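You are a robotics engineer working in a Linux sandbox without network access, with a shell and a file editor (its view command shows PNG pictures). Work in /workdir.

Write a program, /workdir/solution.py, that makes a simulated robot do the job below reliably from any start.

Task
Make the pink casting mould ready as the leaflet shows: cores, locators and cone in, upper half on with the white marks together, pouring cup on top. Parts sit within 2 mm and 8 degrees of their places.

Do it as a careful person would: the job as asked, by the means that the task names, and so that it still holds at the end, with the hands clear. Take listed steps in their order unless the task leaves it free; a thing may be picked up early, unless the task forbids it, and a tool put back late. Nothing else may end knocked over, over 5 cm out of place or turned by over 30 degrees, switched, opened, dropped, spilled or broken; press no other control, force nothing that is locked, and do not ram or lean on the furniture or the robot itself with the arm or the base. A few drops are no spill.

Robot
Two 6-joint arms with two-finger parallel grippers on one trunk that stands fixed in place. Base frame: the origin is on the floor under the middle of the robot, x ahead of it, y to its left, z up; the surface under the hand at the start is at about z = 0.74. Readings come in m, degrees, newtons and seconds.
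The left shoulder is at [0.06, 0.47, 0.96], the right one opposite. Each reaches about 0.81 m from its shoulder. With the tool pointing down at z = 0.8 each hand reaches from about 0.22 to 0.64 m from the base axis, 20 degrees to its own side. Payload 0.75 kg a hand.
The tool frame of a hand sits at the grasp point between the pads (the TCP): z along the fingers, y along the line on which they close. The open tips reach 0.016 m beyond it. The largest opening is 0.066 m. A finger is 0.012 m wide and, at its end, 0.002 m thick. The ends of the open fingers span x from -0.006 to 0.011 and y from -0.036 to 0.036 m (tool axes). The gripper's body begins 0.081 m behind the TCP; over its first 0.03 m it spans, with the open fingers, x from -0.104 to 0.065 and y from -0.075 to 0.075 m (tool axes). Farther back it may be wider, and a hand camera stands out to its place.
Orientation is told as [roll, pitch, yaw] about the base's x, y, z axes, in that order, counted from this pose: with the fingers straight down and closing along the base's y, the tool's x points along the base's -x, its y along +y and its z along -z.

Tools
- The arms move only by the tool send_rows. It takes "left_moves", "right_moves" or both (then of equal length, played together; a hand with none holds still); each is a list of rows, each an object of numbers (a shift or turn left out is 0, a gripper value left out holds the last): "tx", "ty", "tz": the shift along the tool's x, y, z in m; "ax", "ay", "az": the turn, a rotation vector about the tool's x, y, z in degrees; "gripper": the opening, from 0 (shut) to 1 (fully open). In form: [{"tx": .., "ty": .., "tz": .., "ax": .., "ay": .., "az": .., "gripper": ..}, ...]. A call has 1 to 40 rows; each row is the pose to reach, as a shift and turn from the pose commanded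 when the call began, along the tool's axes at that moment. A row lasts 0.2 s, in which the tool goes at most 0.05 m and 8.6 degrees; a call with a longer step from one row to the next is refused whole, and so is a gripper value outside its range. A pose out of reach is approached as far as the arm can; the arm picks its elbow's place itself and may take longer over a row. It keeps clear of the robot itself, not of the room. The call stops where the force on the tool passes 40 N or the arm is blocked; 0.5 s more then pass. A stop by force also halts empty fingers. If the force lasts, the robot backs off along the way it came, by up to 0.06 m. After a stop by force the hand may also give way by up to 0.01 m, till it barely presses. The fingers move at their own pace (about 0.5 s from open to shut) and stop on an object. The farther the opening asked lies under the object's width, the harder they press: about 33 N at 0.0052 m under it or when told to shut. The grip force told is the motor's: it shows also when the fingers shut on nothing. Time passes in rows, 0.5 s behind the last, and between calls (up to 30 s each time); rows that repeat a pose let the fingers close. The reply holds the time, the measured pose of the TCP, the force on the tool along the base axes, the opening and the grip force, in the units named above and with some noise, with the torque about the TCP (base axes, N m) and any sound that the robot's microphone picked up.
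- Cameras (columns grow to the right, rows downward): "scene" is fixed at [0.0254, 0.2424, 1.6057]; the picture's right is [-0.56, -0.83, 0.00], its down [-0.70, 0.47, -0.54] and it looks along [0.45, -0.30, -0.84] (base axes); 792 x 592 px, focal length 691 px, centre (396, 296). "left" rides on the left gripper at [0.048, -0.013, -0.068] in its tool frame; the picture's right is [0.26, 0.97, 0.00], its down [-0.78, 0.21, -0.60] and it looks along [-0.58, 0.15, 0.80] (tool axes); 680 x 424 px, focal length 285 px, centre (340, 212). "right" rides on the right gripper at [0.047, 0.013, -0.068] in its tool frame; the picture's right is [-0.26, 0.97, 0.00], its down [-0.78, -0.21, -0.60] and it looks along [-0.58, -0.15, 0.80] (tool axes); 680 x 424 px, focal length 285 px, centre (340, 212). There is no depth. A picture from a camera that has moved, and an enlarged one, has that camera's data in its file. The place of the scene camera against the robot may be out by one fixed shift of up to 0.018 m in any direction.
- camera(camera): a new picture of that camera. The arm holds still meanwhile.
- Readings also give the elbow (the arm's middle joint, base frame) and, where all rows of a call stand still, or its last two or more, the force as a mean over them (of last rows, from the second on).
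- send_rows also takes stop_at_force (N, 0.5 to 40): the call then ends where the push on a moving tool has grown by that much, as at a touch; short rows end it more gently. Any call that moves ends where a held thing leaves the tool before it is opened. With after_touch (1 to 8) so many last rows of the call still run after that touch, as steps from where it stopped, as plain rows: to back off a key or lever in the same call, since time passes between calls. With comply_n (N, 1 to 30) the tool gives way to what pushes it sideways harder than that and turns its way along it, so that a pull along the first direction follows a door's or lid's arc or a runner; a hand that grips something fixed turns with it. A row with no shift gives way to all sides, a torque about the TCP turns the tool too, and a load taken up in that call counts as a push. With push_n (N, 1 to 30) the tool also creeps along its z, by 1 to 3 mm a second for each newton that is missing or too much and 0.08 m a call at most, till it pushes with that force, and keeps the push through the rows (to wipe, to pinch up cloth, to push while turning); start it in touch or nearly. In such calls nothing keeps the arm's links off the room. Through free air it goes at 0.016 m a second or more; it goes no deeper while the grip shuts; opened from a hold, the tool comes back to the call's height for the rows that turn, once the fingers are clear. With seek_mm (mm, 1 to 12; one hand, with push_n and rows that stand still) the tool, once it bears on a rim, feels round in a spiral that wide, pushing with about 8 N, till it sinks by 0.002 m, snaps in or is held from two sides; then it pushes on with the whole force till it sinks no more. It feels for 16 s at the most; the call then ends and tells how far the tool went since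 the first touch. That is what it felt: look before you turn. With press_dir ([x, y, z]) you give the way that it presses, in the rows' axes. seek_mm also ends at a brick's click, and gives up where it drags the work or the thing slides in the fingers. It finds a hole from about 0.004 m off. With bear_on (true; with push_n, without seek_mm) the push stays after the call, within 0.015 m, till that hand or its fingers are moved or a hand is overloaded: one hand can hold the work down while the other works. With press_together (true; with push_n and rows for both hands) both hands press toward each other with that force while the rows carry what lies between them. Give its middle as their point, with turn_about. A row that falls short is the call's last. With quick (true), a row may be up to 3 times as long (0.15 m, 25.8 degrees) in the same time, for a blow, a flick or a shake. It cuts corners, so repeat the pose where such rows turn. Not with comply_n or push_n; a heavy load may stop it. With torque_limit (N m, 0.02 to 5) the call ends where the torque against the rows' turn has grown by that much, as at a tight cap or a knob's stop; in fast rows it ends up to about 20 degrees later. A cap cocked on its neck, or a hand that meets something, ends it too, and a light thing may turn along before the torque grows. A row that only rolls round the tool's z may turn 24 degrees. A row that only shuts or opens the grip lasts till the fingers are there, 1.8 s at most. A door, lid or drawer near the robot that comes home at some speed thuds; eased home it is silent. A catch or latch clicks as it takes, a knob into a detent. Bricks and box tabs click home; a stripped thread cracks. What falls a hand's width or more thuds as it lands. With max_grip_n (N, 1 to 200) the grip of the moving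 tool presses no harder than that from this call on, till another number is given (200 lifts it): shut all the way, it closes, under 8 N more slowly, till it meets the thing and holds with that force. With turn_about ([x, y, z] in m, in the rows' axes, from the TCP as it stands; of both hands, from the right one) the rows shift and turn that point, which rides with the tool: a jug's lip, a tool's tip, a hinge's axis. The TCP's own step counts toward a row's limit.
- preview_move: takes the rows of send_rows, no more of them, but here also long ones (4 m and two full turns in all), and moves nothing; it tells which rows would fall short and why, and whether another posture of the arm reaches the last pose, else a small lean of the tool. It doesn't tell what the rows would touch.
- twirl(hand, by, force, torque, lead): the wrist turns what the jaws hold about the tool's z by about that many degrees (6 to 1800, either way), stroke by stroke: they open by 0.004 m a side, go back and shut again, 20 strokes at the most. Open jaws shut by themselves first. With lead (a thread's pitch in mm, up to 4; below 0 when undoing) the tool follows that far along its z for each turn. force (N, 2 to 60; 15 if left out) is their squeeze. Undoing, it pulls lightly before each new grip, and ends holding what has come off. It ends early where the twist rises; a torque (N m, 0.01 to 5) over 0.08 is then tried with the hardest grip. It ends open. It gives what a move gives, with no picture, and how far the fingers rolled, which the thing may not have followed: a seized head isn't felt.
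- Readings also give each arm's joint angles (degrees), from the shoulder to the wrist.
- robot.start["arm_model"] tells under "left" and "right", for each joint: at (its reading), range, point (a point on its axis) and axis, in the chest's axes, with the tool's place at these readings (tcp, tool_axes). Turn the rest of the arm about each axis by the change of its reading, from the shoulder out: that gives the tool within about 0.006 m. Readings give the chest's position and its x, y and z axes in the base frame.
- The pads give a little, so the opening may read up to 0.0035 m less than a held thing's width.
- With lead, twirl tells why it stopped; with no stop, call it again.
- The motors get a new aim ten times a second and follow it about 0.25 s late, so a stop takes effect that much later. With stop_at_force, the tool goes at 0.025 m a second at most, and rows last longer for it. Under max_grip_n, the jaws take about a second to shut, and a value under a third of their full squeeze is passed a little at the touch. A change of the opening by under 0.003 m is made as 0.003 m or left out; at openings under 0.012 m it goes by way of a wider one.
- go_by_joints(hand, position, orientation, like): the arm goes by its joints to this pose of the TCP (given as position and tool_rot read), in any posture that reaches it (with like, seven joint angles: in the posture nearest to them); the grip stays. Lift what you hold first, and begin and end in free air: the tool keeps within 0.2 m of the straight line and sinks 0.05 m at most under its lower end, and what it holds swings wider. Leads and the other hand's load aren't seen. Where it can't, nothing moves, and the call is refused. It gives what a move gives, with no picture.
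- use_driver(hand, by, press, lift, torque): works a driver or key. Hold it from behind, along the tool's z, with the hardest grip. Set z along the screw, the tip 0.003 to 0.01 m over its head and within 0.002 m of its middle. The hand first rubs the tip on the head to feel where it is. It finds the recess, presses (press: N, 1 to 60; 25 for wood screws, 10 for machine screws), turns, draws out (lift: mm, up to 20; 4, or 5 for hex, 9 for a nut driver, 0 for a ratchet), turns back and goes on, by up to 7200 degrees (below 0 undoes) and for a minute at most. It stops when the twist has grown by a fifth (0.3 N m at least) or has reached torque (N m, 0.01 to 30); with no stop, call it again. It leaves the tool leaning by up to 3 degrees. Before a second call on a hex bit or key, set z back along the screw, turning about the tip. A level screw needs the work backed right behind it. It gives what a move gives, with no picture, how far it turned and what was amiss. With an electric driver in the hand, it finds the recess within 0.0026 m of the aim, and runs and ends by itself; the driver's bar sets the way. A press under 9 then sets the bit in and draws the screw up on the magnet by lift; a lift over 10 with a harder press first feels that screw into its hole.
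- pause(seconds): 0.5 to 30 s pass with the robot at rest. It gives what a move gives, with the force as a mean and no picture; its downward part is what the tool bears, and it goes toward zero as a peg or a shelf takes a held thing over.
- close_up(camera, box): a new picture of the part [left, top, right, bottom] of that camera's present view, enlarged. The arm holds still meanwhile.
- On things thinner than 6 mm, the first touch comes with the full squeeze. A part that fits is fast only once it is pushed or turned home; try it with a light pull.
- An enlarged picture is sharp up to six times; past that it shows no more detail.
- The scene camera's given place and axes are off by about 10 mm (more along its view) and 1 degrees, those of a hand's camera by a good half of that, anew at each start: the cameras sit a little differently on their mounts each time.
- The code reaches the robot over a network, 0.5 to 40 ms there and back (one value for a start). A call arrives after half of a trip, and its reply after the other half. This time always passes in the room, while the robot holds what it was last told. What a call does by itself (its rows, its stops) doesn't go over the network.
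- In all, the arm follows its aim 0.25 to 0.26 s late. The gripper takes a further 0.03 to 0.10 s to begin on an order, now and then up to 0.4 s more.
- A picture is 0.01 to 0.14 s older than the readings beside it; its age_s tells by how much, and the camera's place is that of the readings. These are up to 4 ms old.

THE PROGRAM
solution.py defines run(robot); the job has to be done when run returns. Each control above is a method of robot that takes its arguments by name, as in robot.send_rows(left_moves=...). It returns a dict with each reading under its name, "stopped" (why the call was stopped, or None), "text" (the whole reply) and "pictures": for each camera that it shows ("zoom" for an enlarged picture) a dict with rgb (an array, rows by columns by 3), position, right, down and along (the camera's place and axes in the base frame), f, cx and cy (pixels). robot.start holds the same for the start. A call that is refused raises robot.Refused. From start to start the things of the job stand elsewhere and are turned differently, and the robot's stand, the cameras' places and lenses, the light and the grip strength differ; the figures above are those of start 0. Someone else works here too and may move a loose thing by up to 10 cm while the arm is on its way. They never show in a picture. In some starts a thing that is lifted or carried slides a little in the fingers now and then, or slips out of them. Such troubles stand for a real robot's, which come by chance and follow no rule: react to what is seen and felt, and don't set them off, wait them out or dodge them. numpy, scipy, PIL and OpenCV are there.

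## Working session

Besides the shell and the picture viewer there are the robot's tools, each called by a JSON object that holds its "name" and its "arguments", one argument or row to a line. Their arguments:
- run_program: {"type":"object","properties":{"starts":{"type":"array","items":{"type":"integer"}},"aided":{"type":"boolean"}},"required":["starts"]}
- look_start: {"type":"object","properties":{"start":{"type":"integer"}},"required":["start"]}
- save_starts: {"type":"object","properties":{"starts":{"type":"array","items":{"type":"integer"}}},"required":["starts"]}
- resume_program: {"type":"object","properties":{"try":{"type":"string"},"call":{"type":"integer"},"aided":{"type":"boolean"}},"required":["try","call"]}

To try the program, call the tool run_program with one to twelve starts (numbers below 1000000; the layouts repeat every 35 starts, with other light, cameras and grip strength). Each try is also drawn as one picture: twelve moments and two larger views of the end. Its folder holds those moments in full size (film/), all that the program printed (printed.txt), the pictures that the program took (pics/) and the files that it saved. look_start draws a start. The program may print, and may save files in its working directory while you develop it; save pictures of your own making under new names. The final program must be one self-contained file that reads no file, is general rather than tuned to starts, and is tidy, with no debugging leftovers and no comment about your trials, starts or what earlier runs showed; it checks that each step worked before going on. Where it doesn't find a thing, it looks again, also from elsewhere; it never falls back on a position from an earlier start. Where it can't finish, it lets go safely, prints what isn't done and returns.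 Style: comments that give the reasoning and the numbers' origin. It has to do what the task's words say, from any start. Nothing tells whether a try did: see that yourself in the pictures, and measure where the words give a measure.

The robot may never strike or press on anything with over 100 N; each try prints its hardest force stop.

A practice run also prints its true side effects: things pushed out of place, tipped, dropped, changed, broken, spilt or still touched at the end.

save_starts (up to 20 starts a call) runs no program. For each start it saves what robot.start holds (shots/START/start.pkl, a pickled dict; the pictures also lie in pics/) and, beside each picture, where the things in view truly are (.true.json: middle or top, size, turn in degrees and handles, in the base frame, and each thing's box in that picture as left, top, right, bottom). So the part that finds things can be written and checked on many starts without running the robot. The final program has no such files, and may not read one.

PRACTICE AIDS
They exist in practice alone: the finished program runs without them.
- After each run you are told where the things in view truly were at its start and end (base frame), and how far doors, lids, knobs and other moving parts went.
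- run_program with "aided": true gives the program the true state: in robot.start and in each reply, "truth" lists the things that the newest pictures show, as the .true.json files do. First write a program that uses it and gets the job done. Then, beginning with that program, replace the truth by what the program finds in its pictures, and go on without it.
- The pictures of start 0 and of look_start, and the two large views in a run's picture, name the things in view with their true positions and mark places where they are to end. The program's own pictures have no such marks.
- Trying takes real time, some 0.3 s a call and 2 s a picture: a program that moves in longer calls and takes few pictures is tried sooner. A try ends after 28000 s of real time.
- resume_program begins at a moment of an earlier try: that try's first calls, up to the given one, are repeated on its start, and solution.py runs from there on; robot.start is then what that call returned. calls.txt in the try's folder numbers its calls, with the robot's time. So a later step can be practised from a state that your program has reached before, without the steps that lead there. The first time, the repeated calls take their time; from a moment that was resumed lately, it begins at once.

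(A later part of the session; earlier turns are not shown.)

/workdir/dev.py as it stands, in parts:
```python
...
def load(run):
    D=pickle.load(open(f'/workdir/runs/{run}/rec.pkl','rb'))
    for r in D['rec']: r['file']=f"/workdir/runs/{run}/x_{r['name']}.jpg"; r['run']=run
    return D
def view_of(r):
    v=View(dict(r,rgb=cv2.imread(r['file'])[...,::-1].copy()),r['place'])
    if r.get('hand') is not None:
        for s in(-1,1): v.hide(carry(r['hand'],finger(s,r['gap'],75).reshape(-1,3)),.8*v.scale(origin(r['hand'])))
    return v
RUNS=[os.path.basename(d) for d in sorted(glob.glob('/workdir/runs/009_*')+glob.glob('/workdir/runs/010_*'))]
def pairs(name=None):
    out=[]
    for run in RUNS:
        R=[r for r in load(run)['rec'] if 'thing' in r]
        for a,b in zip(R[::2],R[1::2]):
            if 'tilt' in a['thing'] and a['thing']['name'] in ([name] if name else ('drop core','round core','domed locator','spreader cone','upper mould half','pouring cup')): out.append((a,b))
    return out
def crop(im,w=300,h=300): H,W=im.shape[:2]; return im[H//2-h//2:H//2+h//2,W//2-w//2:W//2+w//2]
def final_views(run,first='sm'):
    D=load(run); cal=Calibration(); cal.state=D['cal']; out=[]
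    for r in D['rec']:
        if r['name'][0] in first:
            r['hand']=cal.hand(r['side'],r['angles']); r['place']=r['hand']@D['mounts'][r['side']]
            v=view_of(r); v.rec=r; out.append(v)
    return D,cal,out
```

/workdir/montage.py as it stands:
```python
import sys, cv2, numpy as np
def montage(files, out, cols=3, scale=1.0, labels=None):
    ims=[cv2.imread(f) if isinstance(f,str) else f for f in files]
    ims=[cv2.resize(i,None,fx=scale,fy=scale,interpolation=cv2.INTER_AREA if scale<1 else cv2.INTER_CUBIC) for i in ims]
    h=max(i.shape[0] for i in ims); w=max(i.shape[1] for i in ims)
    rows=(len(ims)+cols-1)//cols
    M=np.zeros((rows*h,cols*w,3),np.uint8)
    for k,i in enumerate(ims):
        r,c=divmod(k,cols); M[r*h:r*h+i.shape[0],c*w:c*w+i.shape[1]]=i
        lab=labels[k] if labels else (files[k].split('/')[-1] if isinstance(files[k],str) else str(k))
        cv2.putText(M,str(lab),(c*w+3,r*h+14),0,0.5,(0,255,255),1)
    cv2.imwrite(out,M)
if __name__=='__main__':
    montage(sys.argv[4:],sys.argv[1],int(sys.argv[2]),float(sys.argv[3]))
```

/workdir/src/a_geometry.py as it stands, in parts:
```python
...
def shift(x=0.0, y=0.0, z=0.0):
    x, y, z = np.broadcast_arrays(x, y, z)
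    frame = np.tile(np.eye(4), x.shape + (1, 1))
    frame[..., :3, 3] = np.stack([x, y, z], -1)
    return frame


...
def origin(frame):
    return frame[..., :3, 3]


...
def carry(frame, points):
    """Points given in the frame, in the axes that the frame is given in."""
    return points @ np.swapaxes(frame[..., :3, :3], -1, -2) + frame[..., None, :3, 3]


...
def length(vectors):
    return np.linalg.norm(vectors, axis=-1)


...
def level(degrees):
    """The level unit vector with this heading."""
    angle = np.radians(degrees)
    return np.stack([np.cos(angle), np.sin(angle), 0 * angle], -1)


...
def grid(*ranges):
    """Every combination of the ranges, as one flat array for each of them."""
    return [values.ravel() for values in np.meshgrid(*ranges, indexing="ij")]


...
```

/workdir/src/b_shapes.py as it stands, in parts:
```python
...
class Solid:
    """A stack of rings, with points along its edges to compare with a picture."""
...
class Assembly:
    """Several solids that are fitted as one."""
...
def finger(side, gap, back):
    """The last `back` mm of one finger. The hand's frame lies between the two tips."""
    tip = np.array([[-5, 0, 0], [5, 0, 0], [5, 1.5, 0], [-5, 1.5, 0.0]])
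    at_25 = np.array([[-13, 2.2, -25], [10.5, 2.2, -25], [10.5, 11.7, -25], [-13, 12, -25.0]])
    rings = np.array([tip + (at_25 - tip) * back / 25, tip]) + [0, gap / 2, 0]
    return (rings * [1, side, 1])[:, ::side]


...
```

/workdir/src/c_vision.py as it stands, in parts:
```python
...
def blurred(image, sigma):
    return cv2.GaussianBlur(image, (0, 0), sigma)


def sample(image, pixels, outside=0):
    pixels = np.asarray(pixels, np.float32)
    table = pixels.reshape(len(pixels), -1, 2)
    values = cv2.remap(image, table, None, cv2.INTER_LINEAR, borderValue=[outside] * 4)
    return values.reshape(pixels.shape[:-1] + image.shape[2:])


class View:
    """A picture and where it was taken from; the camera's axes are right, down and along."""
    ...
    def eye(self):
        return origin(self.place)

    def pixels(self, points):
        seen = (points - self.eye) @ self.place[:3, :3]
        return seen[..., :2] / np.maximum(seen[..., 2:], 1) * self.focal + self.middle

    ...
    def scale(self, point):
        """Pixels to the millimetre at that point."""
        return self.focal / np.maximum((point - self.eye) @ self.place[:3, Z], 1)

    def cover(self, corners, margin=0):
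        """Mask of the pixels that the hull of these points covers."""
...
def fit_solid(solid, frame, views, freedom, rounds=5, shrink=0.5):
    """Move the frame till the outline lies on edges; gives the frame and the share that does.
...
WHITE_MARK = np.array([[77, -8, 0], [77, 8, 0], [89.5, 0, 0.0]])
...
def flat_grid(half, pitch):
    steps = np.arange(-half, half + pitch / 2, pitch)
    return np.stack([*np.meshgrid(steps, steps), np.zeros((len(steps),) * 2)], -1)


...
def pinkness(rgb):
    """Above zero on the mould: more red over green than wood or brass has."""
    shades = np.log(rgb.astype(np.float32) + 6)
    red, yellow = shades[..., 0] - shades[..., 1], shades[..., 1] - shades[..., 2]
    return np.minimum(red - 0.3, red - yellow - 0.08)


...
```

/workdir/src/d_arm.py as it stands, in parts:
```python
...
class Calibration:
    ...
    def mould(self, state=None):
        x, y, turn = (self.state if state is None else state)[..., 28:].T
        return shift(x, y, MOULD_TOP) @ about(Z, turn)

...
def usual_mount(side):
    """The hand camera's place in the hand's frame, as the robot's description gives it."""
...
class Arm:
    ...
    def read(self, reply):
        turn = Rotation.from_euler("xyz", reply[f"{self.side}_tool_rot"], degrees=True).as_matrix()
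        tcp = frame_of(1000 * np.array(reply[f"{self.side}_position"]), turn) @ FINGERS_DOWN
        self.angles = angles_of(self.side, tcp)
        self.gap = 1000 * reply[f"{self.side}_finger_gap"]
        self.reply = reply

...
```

```bash
cd /workdir && cat > t1.py <<'E'
from dev import *
import json
tips=Assembly([Solid(finger(s,66,16),.8) for s in(-1,1)])
def mk(f,side):
    j=json.load(open(f[:-4]+'.json')); j=j.get('camera',j); return View(dict(j,rgb=cv2.imread(f)[...,::-1].copy()),usual_mount(side))
def sil(view,frame):
    bright=view.rgb.max(-1).clip(55,100).astype(np.float32); out=[]
    for s in(-1,1):
        inside=view.cover(carry(frame,finger(s,66,75).reshape(-1,3)))>0
        near=view.cover(carry(frame,finger(s,66,1).reshape(-1,3)),5*view.scale(origin(frame)))>0
        out.append(np.corrcoef(bright[near],~inside[near])[0,1] if near.sum()>100 else 0)
    return np.nan_to_num(out).mean()
def search(v):
    g=[-8,0,8]
    fits=[fit_solid(tips,shift(x,y,z),[v],np.eye(6)[:3]*3,2)[0] for x,y,z in zip(*grid(g,g,g))]
    fits.sort(key=lambda f:-sil(v,f))
    fits=[fit_solid(tips,f,[v],np.diag([1,1,1,.4,.4,.4]),5,.6) for f in fits[:6]]
    return sorted([(s+sil(v,f),s,tuple(origin(f).round(1))) for f,s in fits])[::-1]
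J=[(f,side) for run in RUNS for f,side in zip(sorted(glob.glob(f'runs/{run}/pics/*zoom*.png'))[:2],('left','right'))]
J+=[(f'shots/{s}/pics/000_{side}.png',side) for s in range(35) for side in('left','right')]
for f,side in J:
    R=search(mk(f,side)); o=[r for r in R if length(np.array(r[2])-R[0][2])>2.5]
    if 'runs' in f or R[0][0]<1.2 or o and o[0][0]>R[0][0]-.15: print(f[5:20],side,'%.2f %.2f'%R[0][:2],np.array(R[0][2]),o and ('%.2f %.2f'%o[0][:2],np.array(o[0][2])))
E
python3 t1.py 2>&1 | grep -v -i "warn\|c /="
```

```text
009_start20/pic left 1.44 0.46 [ 4.3  0.2 -0.8] []
009_start20/pic right 1.39 0.45 [ 6.6 -1.1 -4.8] []
009_start6/pics left 1.40 0.46 [-5.4 -2.4  4. ] []
009_start6/pics right 1.49 0.53 [  6.3   2.2 -11.9] ('0.74 0.30', array([1.8, 5.5, 0.4]))
010_start0/pics left 1.45 0.46 [-5.2 -4.7  1.9] []
010_start0/pics right 1.34 0.43 [ 2.4 -2.2 -4.3] []
010_start13/pic left 1.37 0.45 [-5.2  6.4  7.4] []
010_start13/pic right 1.43 0.46 [-2.6 -1.9  2.3] []
010_start16/pic left 1.47 0.52 [ 3.9 -5.5 -6.6] []
010_start16/pic right 1.39 0.44 [-1.7  1.2 -0. ] ('1.13 0.40', array([ 0.9,  4.7, -7.3]))
010_start18/pic left 1.49 0.50 [ 1.5 -2.2 -4.7] []
010_start18/pic right 1.35 0.44 [-8.3  0.5  1.8] []
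010_start2/pics left 1.45 0.48 [ 7.3 -2.4 -7.5] ('0.83 0.34', array([ 10.5,   0.3, -23.7]))
010_start2/pics right 1.40 0.46 [-1.2  2.5 -6.9] []
010_start23/pic left 1.45 0.47 [-1.4  1.6 -4.4] []
010_start23/pic right 1.48 0.54 [ 7.2  8.2 -6.9] ('0.60 0.23', array([-2.1, -1.5, 17.6]))
010_start31/pic left 1.40 0.48 [ 1.7 -1.4 -7.7] []
010_start31/pic right 1.41 0.51 [-1.2  7.2 -0.8] []
010_start34/pic left 1.47 0.49 [-0.3 -6.2  1.6] []
010_start34/pic right 1.46 0.50 [  8.3   1.5 -10. ] ('0.96 0.33', array([ 11.1,   4.4, -16.6]))
/21/pics/000_le left 1.12 0.40 [-0.7  6.5  8.4] []
/33/pics/000_ri right 1.12 0.39 [ 0.7 -4.3 -4.7] []
```

```bash
cd /workdir && cat > sv.py <<'E'
from dev import *
TG=np.stack([*np.meshgrid(np.arange(500)*2.,np.arange(800)*2.-800),np.zeros((800,500))],-1).astype(np.float32)
def disc(r): return cv2.getStructuringElement(cv2.MORPH_ELLIPSE,(2*r+1,2*r+1))
UNSEEN,WOOD,PINK,BRASS,DARK,GREY,OTHER=range(7)
def colours(view):
    rgb=blurred(view.rgb.astype(np.float32),.8); s=np.log(rgb+6)
    t=np.dstack([s[...,1],s[...,0]-s[...,1],s[...,1]-s[...,2]]); usual=np.array([4.75,.18,.35])
    woody=(abs(t-usual)<[.8,.1,.15]).all(-1)&(view.free>0)
    if woody.mean()>.03: usual=np.median(t[woody],0)
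    light,red,yellow=np.moveaxis(t-usual,-1,0)
    neutral=(abs(red+.13)<.13)&(abs(yellow+.3)<.18)
    return np.select([view.free==0,pinkness(rgb)>0,(yellow>.25)&(red>-.12),neutral&(light<-.7),neutral,(abs(red)<.11)&(abs(yellow)<.25)],[UNSEEN,PINK,BRASS,DARK,GREY,WOOD],OTHER).astype(np.uint8)
def onto(view,cl,z):
    P=TG+np.float32([0,0,z]); px=view.pixels(P).astype(np.float32)
    o=cv2.remap(cl,px,None,cv2.INTER_NEAREST)
    o[length(P[...,:2]-view.eye[:2])>1.2*(view.eye[2]-z)]=0
    return o
RING=(abs(length(flat_grid(40,2))-36)<4).astype(np.float32)
def votes(V,z=762):
    seen=np.zeros((800,500),np.float32); vo=seen.copy(); wood=seen.copy()
    for v in V:
        cl=colours(v); o=onto(v,cl,z); sh=(o>0).astype(np.float32)
        g=cv2.filter2D(np.isin(o,(WOOD,PINK)).astype(np.float32),-1,RING)/(cv2.filter2D(sh,-1,RING)+20)
        odd=cv2.morphologyEx(np.isin(o,(BRASS,DARK,GREY)).astype(np.uint8),cv2.MORPH_OPEN,np.ones((2,2),np.uint8))
        vo+=odd*((g-.45)/.3).clip(0,1); seen+=sh; wood+=onto(v,cl,746)==WOOD
    return blurred(vo,1.5)/(blurred(seen,1.5)+.3),seen,wood
if __name__=='__main__':
    import sys; ims=[]
    for run in RUNS:
        D,cal,V=final_views(run,'sm'); t=time.time()
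        vo,seen,wood=votes(V); dt=time.time()-t
        off=origin(cal.mould())-np.array([t for t in D['things'] if t['name']=='lower mould half'][0]['centre'])*1000
        T=[t for t in D['things'] if t['name'] not in('mould board','lower mould half','folded work t-shirt')]
        P=np.array([t['centre'] for t in T])*1000+off
        im=np.dstack([(wood>0)*60+(seen>0)*30,vo*255,vo*255]).clip(0,255).astype(np.uint8)
        out=[]; w=vo.copy()
        for i in range(24):
            _,m,_,(c,r)=cv2.minMaxLoc(w); p=TG[r,c]; d=length((P-p)[:,:2]); j=d.argmin(); n=T[j]['name']
            if m<.1: break
            R={'pouring cup':40,'upper mould half':100}.get(n,14)
            ok=d[j]<R; out.append('%s%.2f(%.0f)'%(n[:2] if ok else '??',m,d[j]))
            if ok and R>20: cv2.circle(w,tuple(((P[j,:2]+[0,800])/2).astype(int)),R//2,0,-1)
            cv2.circle(w,(c,r),9,0,-1)
            if not ok: cv2.circle(im,(c,r),9,(0,0,255))
        print(run,'%.1fs'%dt,len(T),' '.join(out)); ims.append(im[130:670,80:400][::-1])
    montage(ims,'v/m.png',5,1,RUNS)
E
python3 sv.py
```

```text
009_start20 1.6s 15 ??1.10(285) po1.03(12) dr0.97(5) dr0.94(3) dr0.93(4) dr0.92(4) ??0.91(172) sp0.91(3) ??0.87(133) ro0.84(3) ??0.80(152) ??0.77(199) ??0.76(310) ??0.76(217) ??0.75(350) do0.74(4) ??0.73(232) ??0.73(251) ??0.73(300) ??0.72(133) ??0.70(150) ??0.70(200) ??0.70(310) do0.70(4)
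009_start6 1.6s 16 ??1.06(95) sp1.00(5) dr0.95(4) dr0.94(4) dr0.88(3) ??0.81(114) do0.77(3) ??0.77(49) ??0.76(91) ??0.75(122) ??0.72(134) up0.71(10) ??0.67(64) ??0.67(41) ??0.67(130) ??0.66(124) ro0.65(7) ro0.65(6) ??0.64(116) ??0.64(34) do0.62(8) ??0.60(118) ro0.59(7) ro0.59(5)
010_start0 1.5s 16 ??1.10(39) sp1.01(6) dr0.98(2) dr0.91(2) dr0.89(4) ??0.89(97) ??0.88(68) ??0.82(312) ??0.82(95) ??0.80(84) do0.77(5) ??0.75(330) dr0.74(7) ??0.74(263) do0.72(3) ??0.71(360) ??0.67(99) up0.65(10) do0.65(2) ??0.63(209) ??0.61(53) ro0.60(5) ro0.60(4) ro0.60(5)
010_start13 1.5s 17 sp0.99(4) ??0.98(220) dr0.97(3) dr0.97(3) dr0.94(4) ??0.87(144) dr0.86(2) ??0.84(178) up0.84(5) ??0.83(148) ??0.76(205) ??0.75(144) do0.74(4) do0.72(5) do0.70(4) ro0.68(5) ??0.68(166) ??0.68(247) ro0.67(7) ??0.66(243) ??0.63(151) ro0.63(6) ??0.59(152) ??0.58(174)
010_start16 1.5s 15 ??1.18(123) ??1.10(167) ??1.06(222) ??1.05(235) ??1.04(226) ??1.04(235) po1.02(2) sp1.00(6) ??0.99(220) dr0.97(6) dr0.93(5) dr0.90(5) ??0.90(250) dr0.89(4) ??0.83(406) ??0.83(385) ??0.82(105) ??0.79(214) ??0.78(217) do0.77(5) do0.77(3) ??0.77(239) ??0.75(181) ??0.74(238)
010_start18 1.5s 16 sp1.01(1) ??1.01(170) dr0.91(1) dr0.91(4) dr0.91(5) dr0.83(5) ??0.79(203) ??0.77(206) ro0.70(8) ??0.70(163) ??0.68(214) up0.68(11) do0.65(3) do0.65(1) ??0.62(173) ro0.60(7) ??0.60(157) ??0.58(131) do0.55(3) ro0.54(4) ??0.54(157) ??0.54(169) ??0.52(167) ??0.52(145)
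010_start2 1.5s 17 sp1.00(3) dr0.92(4) dr0.86(1) ??0.80(106) ??0.78(100) dr0.77(9) do0.76(3) ??0.76(132) ??0.74(43) ??0.74(197) up0.73(13) dr0.71(6) ??0.69(206) do0.69(4) ??0.67(135) ro0.67(8) ??0.66(97) ro0.63(6) ??0.62(98) ??0.62(98) ??0.62(22) do0.61(6) ??0.61(147) ??0.58(216)
010_start23 1.6s 17 ??1.03(97) sp1.01(3) dr0.95(3) dr0.94(2) dr0.91(4) dr0.85(1) ??0.79(112) ??0.75(153) ??0.74(96) do0.74(3) ??0.74(209) do0.72(3) ??0.70(71) ??0.69(133) up0.68(15) ??0.68(84) ro0.64(6) ??0.63(201) ??0.63(109) do0.63(3) ??0.62(49) ??0.62(232) ??0.61(130) ??0.61(217)
010_start31 1.5s 15 po1.00(11) sp0.95(2) dr0.93(4) dr0.93(5) dr0.91(5) dr0.81(1) ??0.80(155) ro0.76(8) do0.76(5) up0.75(13) do0.73(5) do0.73(4) ??0.71(172) ??0.71(197) ??0.68(69) ??0.65(191) ??0.65(141) ??0.63(79) ??0.63(190) ??0.62(108) ??0.61(190) ro0.60(9) ??0.58(159) ??0.57(247)
010_start34 1.5s 16 sp1.02(8) dr0.94(1) ??0.90(289) ??0.90(165) dr0.89(2) ??0.85(99) dr0.81(5) do0.79(4) ??0.77(103) ??0.73(95) ??0.72(103) ro0.72(4) ??0.71(116) up0.71(11) dr0.68(5) do0.67(2) ??0.66(100) do0.66(3) ro0.65(6) ??0.63(159) ??0.62(104) po0.58(18) ??0.58(231) ro0.57(9)
```

View /workdir/v/m.png

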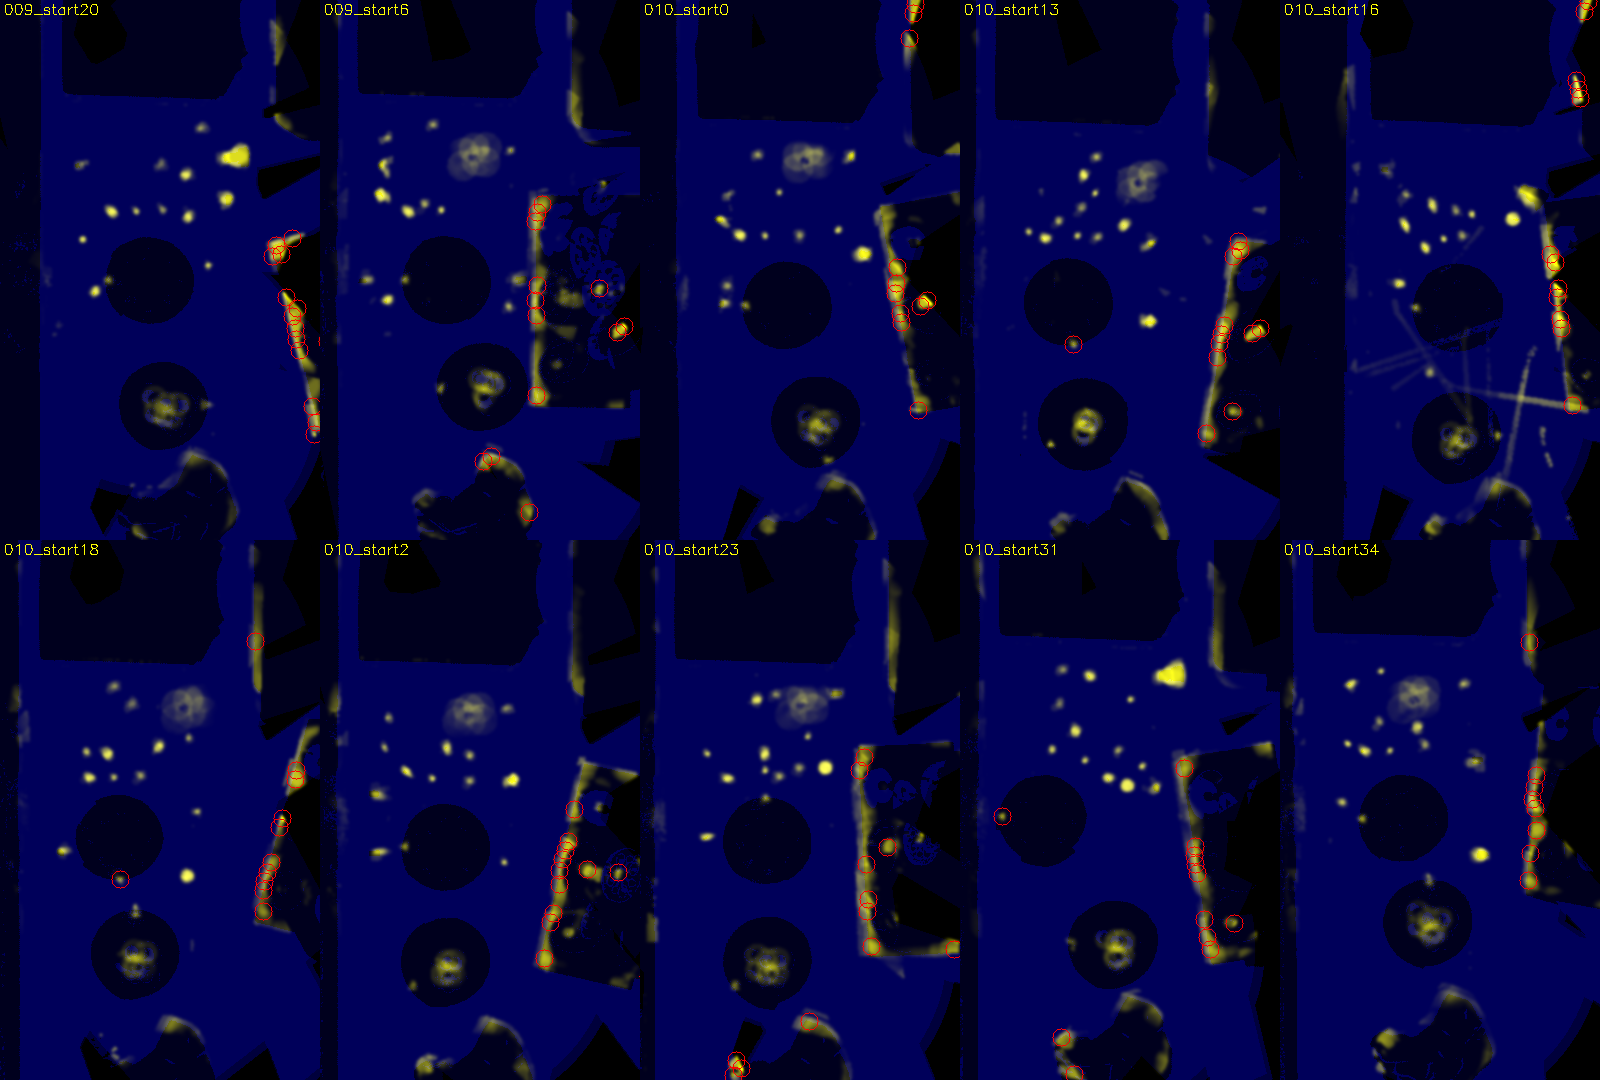

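```bash
cd /workdir && python3 - <<'E'
s=open('sv.py').read()
a=s.index('RING='); b=s.index("if __name__")
s=s[:a]+'''def shrunk(mask,mm): return cv2.distanceTransform(mask.astype(np.uint8),cv2.DIST_L2,5)*2>mm
def grown(mask,mm): return ~shrunk(~mask,mm)
def votes(V,mould,z=762):
    seen=np.zeros((800,500),np.float32); vo=seen.copy(); wood=seen.copy(); pink=seen.copy(); shown=seen.copy()
    for v in V:
        cl=colours(v)
        rim=carry(mould,np.concatenate([level(np.arange(0,360,10.))*91+[0,0,h] for h in(0,-20)]))
        low=v.cover(rim)>0
        mark=v.cover(carry(mould,np.vstack([WHITE_MARK,[[90,6,0],[90,-6,0],[90,6,-20],[90,-6,-20]]])),2*v.scale(origin(mould)))>0
        w=onto(v,cl,746); wood+=w==WOOD; pink+=onto(v,cl*~low,772)==PINK; shown+=w>0
        cl[low&(cl==PINK)|mark&(cl>0)]=WOOD
        o=onto(v,cl,z)
        big=grown(shrunk(o!=WOOD,38),46)
        sh=(o>0)&~big
        odd=grown(shrunk(np.isin(o,(BRASS,DARK,GREY)),2.5),2.5)
        vo+=odd&sh; seen+=sh
    n,lab,st,_=cv2.connectedComponentsWithStats((wood>0).astype(np.uint8),connectivity=4); bare=lab==1+st[1:,4].argmax()
    onm=length((TG-origin(mould))[...,:2])<92
    blocked=grown(shrunk(~bare&~onm,38),42)
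    return blurred(vo,1.5)/(blurred(seen,1.5)+.5)*~blocked,seen,bare,blocked,pink/(shown+.1)
'''+s[b:]
s=s.replace("vo,seen,wood=votes(V)","vo,seen,wood,blocked,pink=votes(V,cal.mould())").replace("(wood>0)*60+(seen>0)*30,vo*255,vo*255","wood*90+0,vo*255+blocked*40,vo*255+pink*90")
open('sv.py','w').write(s)
E
python3 sv.py
```

```text
009_start20 1.6s 15 dr0.92(0) dr0.91(2) dr0.90(1) dr0.90(2) ??0.87(125) sp0.85(4) ro0.81(0) po0.80(9) ??0.70(54) do0.68(2) ??0.67(78) ??0.67(67) ??0.67(78) ??0.65(290) ??0.64(308) ??0.64(92) ??0.64(296) ??0.63(216) ??0.62(300) ??0.61(285) ??0.61(230) ??0.61(249) do0.59(2) ??0.59(265)
009_start6 1.6s 16 sp0.93(2) dr0.92(2) dr0.91(2) ??0.85(115) ??0.81(57) ??0.80(83) ??0.80(90) ??0.80(106) ??0.79(42) ??0.79(116) dr0.78(2) ??0.74(106) po0.73(15) ??0.73(90) ??0.72(98) ??0.71(101) do0.69(1) ??0.68(95) ??0.67(78) ??0.67(65) ??0.66(153) ??0.66(164) ??0.64(107) ??0.64(71)
010_start0 1.6s 16 dr0.91(3) sp0.88(9) dr0.82(2) ??0.80(130) dr0.80(3) dr0.78(5) do0.75(2) ??0.72(138) po0.71(13) ??0.67(63) ??0.67(75) ??0.67(56) ??0.67(92) ??0.67(72) ??0.67(57) ??0.67(214) ??0.67(73) ??0.67(97) ??0.66(133) ??0.66(90) ??0.66(156) do0.64(2) ??0.64(45) do0.64(4)
010_start13 1.6s 17 sp0.94(2) dr0.92(2) dr0.91(1) dr0.88(1) ??0.83(141) po0.81(14) ??0.80(145) ??0.80(170) ??0.80(154) dr0.80(2) ??0.78(165) ??0.78(180) ??0.78(234) ??0.78(196) ??0.77(244) ??0.76(165) ??0.76(91) ??0.76(220) ??0.75(245) ??0.75(147) ??0.74(163) ??0.73(140) ??0.73(98) do0.71(2)
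010_start16 1.6s 15 dr0.91(4) dr0.90(2) dr0.90(4) sp0.88(3) dr0.86(2) ??0.85(119) po0.82(27) ??0.80(62) ??0.80(58) ??0.78(80) ??0.77(129) ??0.76(66) do0.74(1) do0.73(1) ??0.72(60) ??0.68(53) ??0.67(105) ??0.67(84) ??0.67(240) ??0.67(78) ??0.67(103) ??0.67(43) ??0.66(81) ??0.65(98)
010_start18 1.5s 16 dr0.92(1) dr0.91(0) sp0.89(2) dr0.87(3) ??0.80(129) dr0.80(3) ??0.75(176) ??0.75(154) ??0.74(136) ??0.72(159) ??0.71(130) ro0.67(7) ??0.67(160) ??0.67(243) ??0.67(223) ??0.66(243) ??0.66(261) ??0.66(117) ??0.64(62) ??0.64(205) ??0.63(109) ??0.61(229) ??0.61(221) ??0.61(224)
010_start2 1.6s 17 sp0.91(2) dr0.88(1) dr0.87(3) ??0.79(193) dr0.77(6) dr0.71(7) ??0.70(115) do0.69(1) po0.68(14) ??0.67(97) ??0.67(145) do0.67(2) ??0.67(129) ??0.66(98) ??0.66(101) ??0.65(125) ??0.65(126) ??0.64(91) ro0.64(5) ??0.61(72) do0.61(5) ??0.61(136) ??0.59(101) ro0.58(1)
010_start23 1.6s 17 sp0.93(2) dr0.92(2) dr0.91(1) dr0.89(1) dr0.88(2) ??0.85(209) ??0.80(128) ??0.80(222) ??0.77(134) ??0.72(129) do0.70(1) po0.69(11) ??0.67(62) ??0.67(68) ??0.67(76) ??0.67(116) ??0.67(84) ??0.66(68) ??0.66(101) do0.65(0) ??0.64(72) do0.64(1) ??0.63(109) ro0.62(4)
010_start31 1.5s 15 sp0.92(2) po0.91(13) dr0.90(4) dr0.90(1) dr0.89(2) ??0.80(97) ??0.80(77) ??0.80(205) ??0.80(83) ??0.79(120) ??0.79(89) ??0.78(93) dr0.78(2) ??0.77(75) ??0.76(194) ??0.75(186) ??0.75(200) ro0.73(5) do0.73(0) ??0.73(156) ??0.73(185) ??0.72(73) ??0.71(62) do0.70(2)
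010_start34 1.6s 16 sp0.90(8) dr0.89(2) dr0.85(3) ??0.84(131) dr0.84(4) ??0.81(133) ??0.80(124) ??0.79(113) ??0.76(139) ??0.73(137) ro0.71(6) do0.70(4) po0.70(15) do0.67(1) ??0.67(64) ??0.67(80) ??0.67(64) ??0.67(57) ??0.67(105) ??0.67(72) ??0.66(99) ??0.66(91) do0.66(3) ??0.65(107)
```

View /workdir/v/m.png

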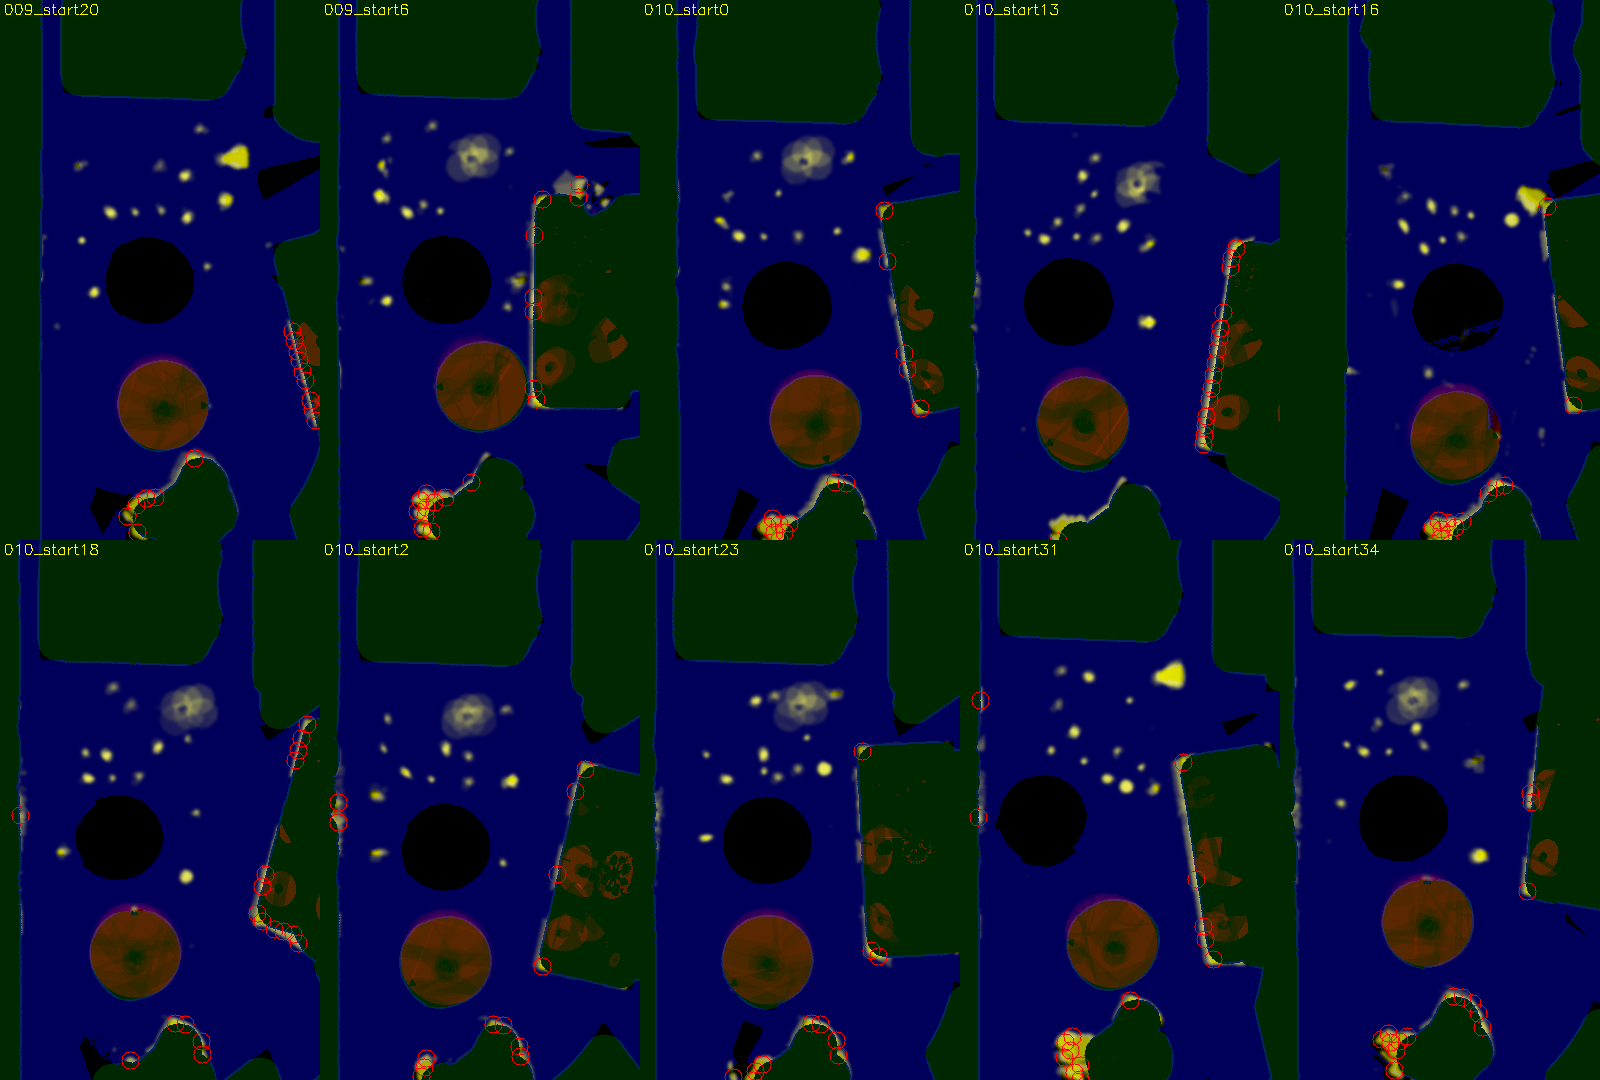

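```bash
cd /workdir && python3 - <<'E'
s=open('sv.py').read()
s=s.replace("UNSEEN,WOOD,PINK,BRASS,DARK,GREY,OTHER=range(7)","UNSEEN,WOOD,PINK,BRASS,DARK,GREY,WHITE,OTHER=range(8)")
s=s.replace("neutral&(light<-.7),neutral,","neutral&(light<-.7),neutral&(light<0),neutral,").replace("[UNSEEN,PINK,BRASS,DARK,GREY,WOOD]","[UNSEEN,PINK,BRASS,DARK,GREY,WHITE,WOOD]")
a=s.index("        big=grown"); b=s.index("    n,lab,st")
s=s[:a]+'''        pale=np.isin(o,(WHITE,PINK,BRASS))
        odd=small(pale,1500)&(o!=PINK)|np.isin(o,(DARK,GREY,OTHER))
        odd=grown(shrunk(odd,2.5),2.5)
        odd=small(odd|(o==UNSEEN),5000)&odd
        vo+=odd; seen+=o>0
'''+s[b:]
s=s.replace("def votes(",'''def small(mask,area):
    n,lab,st,_=cv2.connectedComponentsWithStats(mask.astype(np.uint8)); return mask&(st[:,4]*4<area)[lab]
def votes(''')
open('sv.py','w').write(s)
E
python3 sv.py
```

```text
009_start20 1.5s 15 dr0.91(1) sp0.85(4) dr0.83(0) ro0.81(0) dr0.77(2) dr0.75(2) do0.71(2) do0.47(5) do0.47(2) ro0.45(3) ro0.43(6) po0.40(16) ro0.34(3) ??0.32(75) ??0.24(115) ??0.23(36) ??0.23(59) ??0.20(20) ??0.18(102) ??0.16(292) ??0.16(320) ??0.14(19) ??0.12(17) ??0.11(17)
009_start6 1.5s 16 sp0.90(3) dr0.69(2) dr0.59(4) do0.58(1) do0.53(4) ro0.53(7) ??0.52(106) dr0.51(0) dr0.50(6) ??0.48(18) ro0.47(5) po0.46(15) do0.44(3) ??0.44(106) ??0.38(112) ??0.37(203) ??0.37(83) ro0.35(4) ??0.35(118) ??0.34(107) ro0.33(3) ??0.33(75) ??0.31(40) po0.30(40)
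010_start0 1.4s 16 po0.69(11) do0.66(2) sp0.66(2) dr0.61(3) ro0.58(3) dr0.56(3) dr0.55(1) do0.55(2) dr0.53(1) ??0.50(224) ro0.50(5) ro0.49(3) do0.47(4) ??0.43(89) ??0.39(17) po0.36(39) po0.34(38) ro0.31(2) po0.31(38) ??0.30(42) ??0.29(145) po0.29(39) ??0.26(183) ??0.25(70)
010_start13 1.5s 17 dr0.85(4) sp0.81(1) dr0.81(2) dr0.76(2) do0.71(2) dr0.66(3) ro0.64(3) ro0.60(7) do0.58(2) do0.57(3) ro0.57(4) ??0.44(18) ro0.44(4) po0.36(18) ??0.35(159) ??0.34(20) ??0.32(166) ??0.25(131) ??0.18(111) po0.18(38) po0.16(38) ??0.15(91) ??0.15(40) ??0.14(124)
010_start16 1.5s 15 dr0.90(1) dr0.82(2) dr0.73(6) dr0.73(2) do0.67(3) sp0.64(8) ro0.59(5) po0.55(28) ro0.54(6) do0.52(1) ro0.51(5) sp0.48(11) do0.38(5) ??0.36(91) ro0.36(3) ??0.23(87) ??0.21(14) ??0.20(182) ??0.18(75) ??0.18(200) ??0.16(19) ??0.14(85) ??0.14(126) ??0.13(16)
010_start18 1.6s 16 sp0.84(6) dr0.77(1) dr0.73(3) ro0.67(7) do0.62(2) do0.56(1) po0.52(22) ro0.52(2) ro0.52(5) do0.51(2) dr0.48(0) po0.44(40) ro0.42(3) ??0.40(121) po0.36(39) ??0.35(82) up0.35(89) dr0.33(2) ??0.31(50) ??0.26(106) sp0.23(13) ??0.22(109) ??0.20(101) ??0.20(173)
010_start2 1.5s 17 dr0.72(7) sp0.66(2) ??0.66(253) do0.65(1) dr0.64(1) dr0.63(3) ??0.61(223) ??0.59(238) ro0.57(5) dr0.57(4) do0.57(2) ??0.55(265) ro0.51(6) do0.50(5) ro0.48(3) po0.46(22) ro0.46(1) po0.28(40) ??0.28(17) ??0.26(54) ??0.25(37) ??0.24(109) ??0.21(36) ??0.20(117)
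010_start23 1.5s 17 dr0.90(3) dr0.89(1) dr0.75(4) dr0.73(2) do0.67(1) po0.66(14) ro0.62(7) ro0.53(4) sp0.53(7) ro0.52(3) do0.51(0) ro0.50(5) do0.44(1) ??0.36(36) ??0.30(40) sp0.29(11) ??0.27(41) ??0.27(38) ??0.25(140) ??0.25(128) ??0.23(97) ??0.23(26) ??0.22(24) ??0.19(66)
010_start31 1.6s 15 dr0.90(4) po0.89(20) dr0.88(1) sp0.86(6) dr0.84(2) ro0.74(5) do0.64(2) ??0.62(236) ro0.60(6) do0.58(2) do0.58(2) dr0.56(1) ro0.48(4) ro0.42(3) sp0.28(13) ??0.24(188) ??0.23(115) ??0.22(163) ??0.20(99) ??0.19(221) ??0.16(175) ??0.16(40) ??0.15(135) ??0.15(118)
010_start34 1.5s 16 dr0.82(1) ro0.70(6) sp0.70(5) ??0.67(72) do0.66(3) dr0.64(5) ??0.64(65) dr0.63(4) ro0.62(4) do0.61(4) do0.57(3) ??0.55(69) po0.53(15) ??0.50(87) ro0.48(6) dr0.45(5) ??0.40(17) ??0.39(149) ro0.38(6) ??0.34(107) ??0.30(40) po0.26(40) ??0.25(23) ??0.20(17)
```

```bash
cd /workdir && python3 - <<'E'
s=open('sv.py').read()
s=s.replace("""        odd=small(odd|(o==UNSEEN),5000)&odd
        vo+=odd; seen+=o>0
""","""        sh=shrunk(o>0,7)
        vo+=small(odd,5000)&sh; seen+=sh
""").replace("    return blurred(vo,1.5)/(blurred(seen,1.5)+.5)*~blocked","""    solid=grown(shrunk(~bare&~onm,4),4); near=grown(solid&~small(solid,5000),6)
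    return blurred(vo,1.5)/(blurred(seen,1.5)+1)*~blocked*np.where(near,.4,1)""")
s=s.replace("R={'pouring cup':40,","R={'pouring cup':54,'spreader cone':22,")
open('sv.py','w').write(s)
E
python3 sv.py
```

```text
009_start20 1.5s 15 dr0.89(0) dr0.86(1) dr0.85(1) dr0.84(2) ro0.76(0) sp0.75(4) po0.74(21) do0.66(2) do0.58(2) ro0.54(6) ro0.52(3) ??0.50(180) ??0.50(157) ??0.49(132) ??0.47(132) ??0.46(122) ??0.46(140) ??0.42(195) do0.41(5) ??0.35(133) ro0.35(4) ??0.33(277) ??0.33(298) ??0.33(236)
009_start6 1.7s 16 dr0.88(2) sp0.87(2) dr0.87(0) dr0.69(2) po0.68(15) do0.66(1) do0.61(6) ro0.56(5) dr0.56(9) ro0.54(4) ro0.50(5) ??0.49(190) do0.48(3) ro0.47(4) ??0.45(107) ??0.39(149) ??0.37(83) ??0.36(102) ??0.36(22) ??0.34(105) ??0.34(118) ??0.34(75) ??0.33(148) ??0.33(143)
010_start0 2.0s 16 dr0.86(3) sp0.81(11) dr0.78(3) dr0.75(2) do0.71(2) dr0.71(5) po0.66(13) do0.61(2) do0.61(2) ro0.57(5) ro0.55(3) ro0.54(4) ??0.36(20) ??0.35(77) ro0.34(4) ??0.32(199) ??0.31(187) ??0.30(145) ??0.28(183) ??0.27(72) ??0.26(209) ??0.24(70) ??0.23(81) ??0.22(65)
010_start13 1.9s 17 sp0.89(2) dr0.87(2) dr0.86(1) dr0.80(1) po0.76(14) dr0.75(5) do0.69(3) do0.69(2) ro0.64(5) do0.62(1) ro0.60(3) ro0.55(4) ro0.52(4) ??0.34(22) ??0.34(159) ??0.33(319) ??0.33(333) ??0.33(256) ??0.33(23) ??0.32(166) ??0.31(162) ??0.26(344) ??0.25(162) ??0.25(213)
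010_start16 1.9s 15 dr0.88(3) dr0.87(2) dr0.85(3) sp0.81(2) po0.80(16) dr0.77(2) do0.68(1) do0.68(1) ro0.56(6) ro0.56(5) ro0.55(5) ro0.46(3) ??0.44(217) ??0.44(225) ??0.42(129) ??0.42(180) ??0.35(91) do0.34(5) ??0.33(114) ??0.32(158) ??0.31(144) ??0.30(94) ??0.30(89) ??0.30(87)
010_start18 2.1s 16 dr0.87(1) dr0.86(0) dr0.82(2) sp0.80(2) dr0.79(3) do0.64(2) ro0.62(7) do0.60(2) do0.58(1) po0.55(14) ro0.54(5) ro0.49(2) ??0.42(121) ro0.39(3) ??0.39(152) up0.39(89) ??0.38(82) ??0.37(144) ??0.33(135) ??0.32(130) ??0.32(146) po0.29(54) ??0.27(157) ??0.25(165)
010_start2 2.0s 17 sp0.84(5) dr0.83(1) dr0.81(3) dr0.72(6) dr0.69(7) do0.65(1) do0.62(2) ro0.62(5) po0.59(14) do0.56(5) ro0.54(3) ??0.49(253) ro0.46(3) ??0.46(223) ro0.45(1) ??0.44(238) ??0.42(265) ??0.39(71) ??0.39(132) ??0.37(148) ??0.37(168) ??0.33(265) ??0.33(265) ??0.33(254)
010_start23 2.0s 17 sp0.88(3) dr0.86(2) dr0.86(1) dr0.83(1) dr0.82(2) do0.67(1) po0.64(11) do0.62(2) do0.59(1) ro0.56(7) ro0.56(4) ro0.54(6) ro0.53(3) ??0.37(132) ??0.37(148) ??0.33(298) ??0.33(313) ??0.33(138) ??0.32(64) ??0.32(132) ??0.29(119) ??0.29(325) ??0.28(111) ??0.28(64)
010_start31 2.0s 15 sp0.86(1) dr0.86(2) dr0.86(2) po0.84(15) dr0.84(4) dr0.78(2) ro0.69(5) do0.69(0) do0.67(2) do0.65(2) ro0.56(6) ro0.47(4) ??0.40(112) ro0.39(3) ??0.39(98) ??0.33(251) ??0.33(267) ??0.33(215) ??0.33(235) ??0.33(259) ??0.33(259) ??0.32(88) ??0.32(281) ??0.31(258)
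010_start34 2.0s 16 sp0.84(10) dr0.84(2) dr0.76(3) dr0.76(4) ro0.67(6) po0.67(15) do0.66(1) do0.65(4) do0.62(3) ro0.57(4) ro0.52(4) dr0.50(7) ??0.49(75) ??0.43(166) ro0.41(6) ??0.41(69) ??0.38(149) ??0.33(265) ??0.33(296) ??0.33(137) ??0.33(278) ??0.33(258) ??0.32(107) ??0.32(189)
```

```bash
cd /workdir && cat > t1.py <<'E'
from sv import *
ims=[]
for run in RUNS:
    D,cal,V=final_views(run,'sm'); t=time.time()
    acc=np.zeros((800,500,2),np.float32); n=np.zeros((800,500),np.float32)
    for v in V:
        cl=colours(v); w=shrunk(onto(v,cl,752)==WOOD,5)
        g=sample(np.log(blurred(v.rgb,.8).astype(np.float32)+20),v.pixels(TG+[0,0,752]))
        dy,dx=np.gradient(g,axis=(0,1)); xx,yy=(dx*dx).sum(-1),(dy*dy).sum(-1)
        e=np.dstack([xx-yy,yy-xx])/(blurred(xx+yy,2.5)+.03**2)[...,None]/2
        acc+=e*w[...,None]; n+=w
    E=acc[...,0]/(n+1)
    T=np.zeros((336,121),np.float32); T[:,[0,-1]]=1; T[[0,-1]]=-1
    S=cv2.matchTemplate(E,T,cv2.TM_CCORR)/abs(T).sum(); _,m,_,(c,r)=cv2.minMaxLoc(S); p=TG[r,c,:2]+[120,335]
    S2=S.copy(); S2[r-4:r+5]=0; S3=S.copy(); S3[:,c-4:c+5]=0
    off=origin(cal.mould())-np.array([t for t in D['things'] if t['name']=='lower mould half'][0]['centre'])*1000
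    B=np.array([t for t in D['things'] if t['name']=='mould board'][0]['centre'])*1000+off
    print(run,p-B[:2],'%.2f  next y %.2f x %.2f'%(m,S2.max(),S3.max()),'%.1fs'%(time.time()-t))
    ims.append(np.dstack([(128+E*150).clip(0,255).astype(np.uint8)[130:670,80:400][::-1]]*3))
montage(ims,'v/m.png',5,1,RUNS)
E
python3 t1.py
```

```text
009_start20 [-0.06 -2.25] 0.56  next y 0.44 x 0.24 1.6s
009_start6 [-0.07 -0.29] 0.62  next y 0.42 x 0.28 1.7s
010_start0 [-0.53 -0.74] 0.44  next y 0.33 x 0.22 1.7s
010_start13 [-0.11 -0.87] 0.52  next y 0.40 x 0.26 1.7s
010_start16 [-0.37  0.48] 0.40  next y 0.31 x 0.20 1.5s
010_start18 [-0.17 -1.17] 0.62  next y 0.48 x 0.27 1.6s
010_start2 [ 0.97 -0.97] 0.57  next y 0.44 x 0.29 1.6s
010_start23 [-2.2  -0.15] 0.43  next y 0.32 x 0.22 1.6s
010_start31 [-0.65 -0.84] 0.54  next y 0.39 x 0.33 1.6s
010_start34 [-2.56 -0.82] 0.37  next y 0.24 x 0.25 1.5s
```

```bash
cd /workdir && cat > t1.py <<'E'
from sv import *
PAL=np.array([[0,0,0],[90,130,160],[120,120,255],[0,220,255],[255,0,255],[200,120,0],[255,255,255],[0,120,0]],np.uint8)
ims=[]
for name,nl,nu in(('spreader cone',5,2),('round core',2,3),('domed locator',1,1),('pouring cup',1,1)):
    P=pairs(name); P=[p for p in P if p[0]['thing']['tilt']>5][:nl]+[p for p in P if p[0]['thing']['tilt']<5][::3][:nu]
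    for p in P:
        for r in p:
            v=view_of(r); ims+=[crop(bgr(v),400,380),crop(PAL[colours(v)],400,380)]
montage(ims,'v/m.png',8,.5)
E
python3 t1.py
```

```text
(no output)
```

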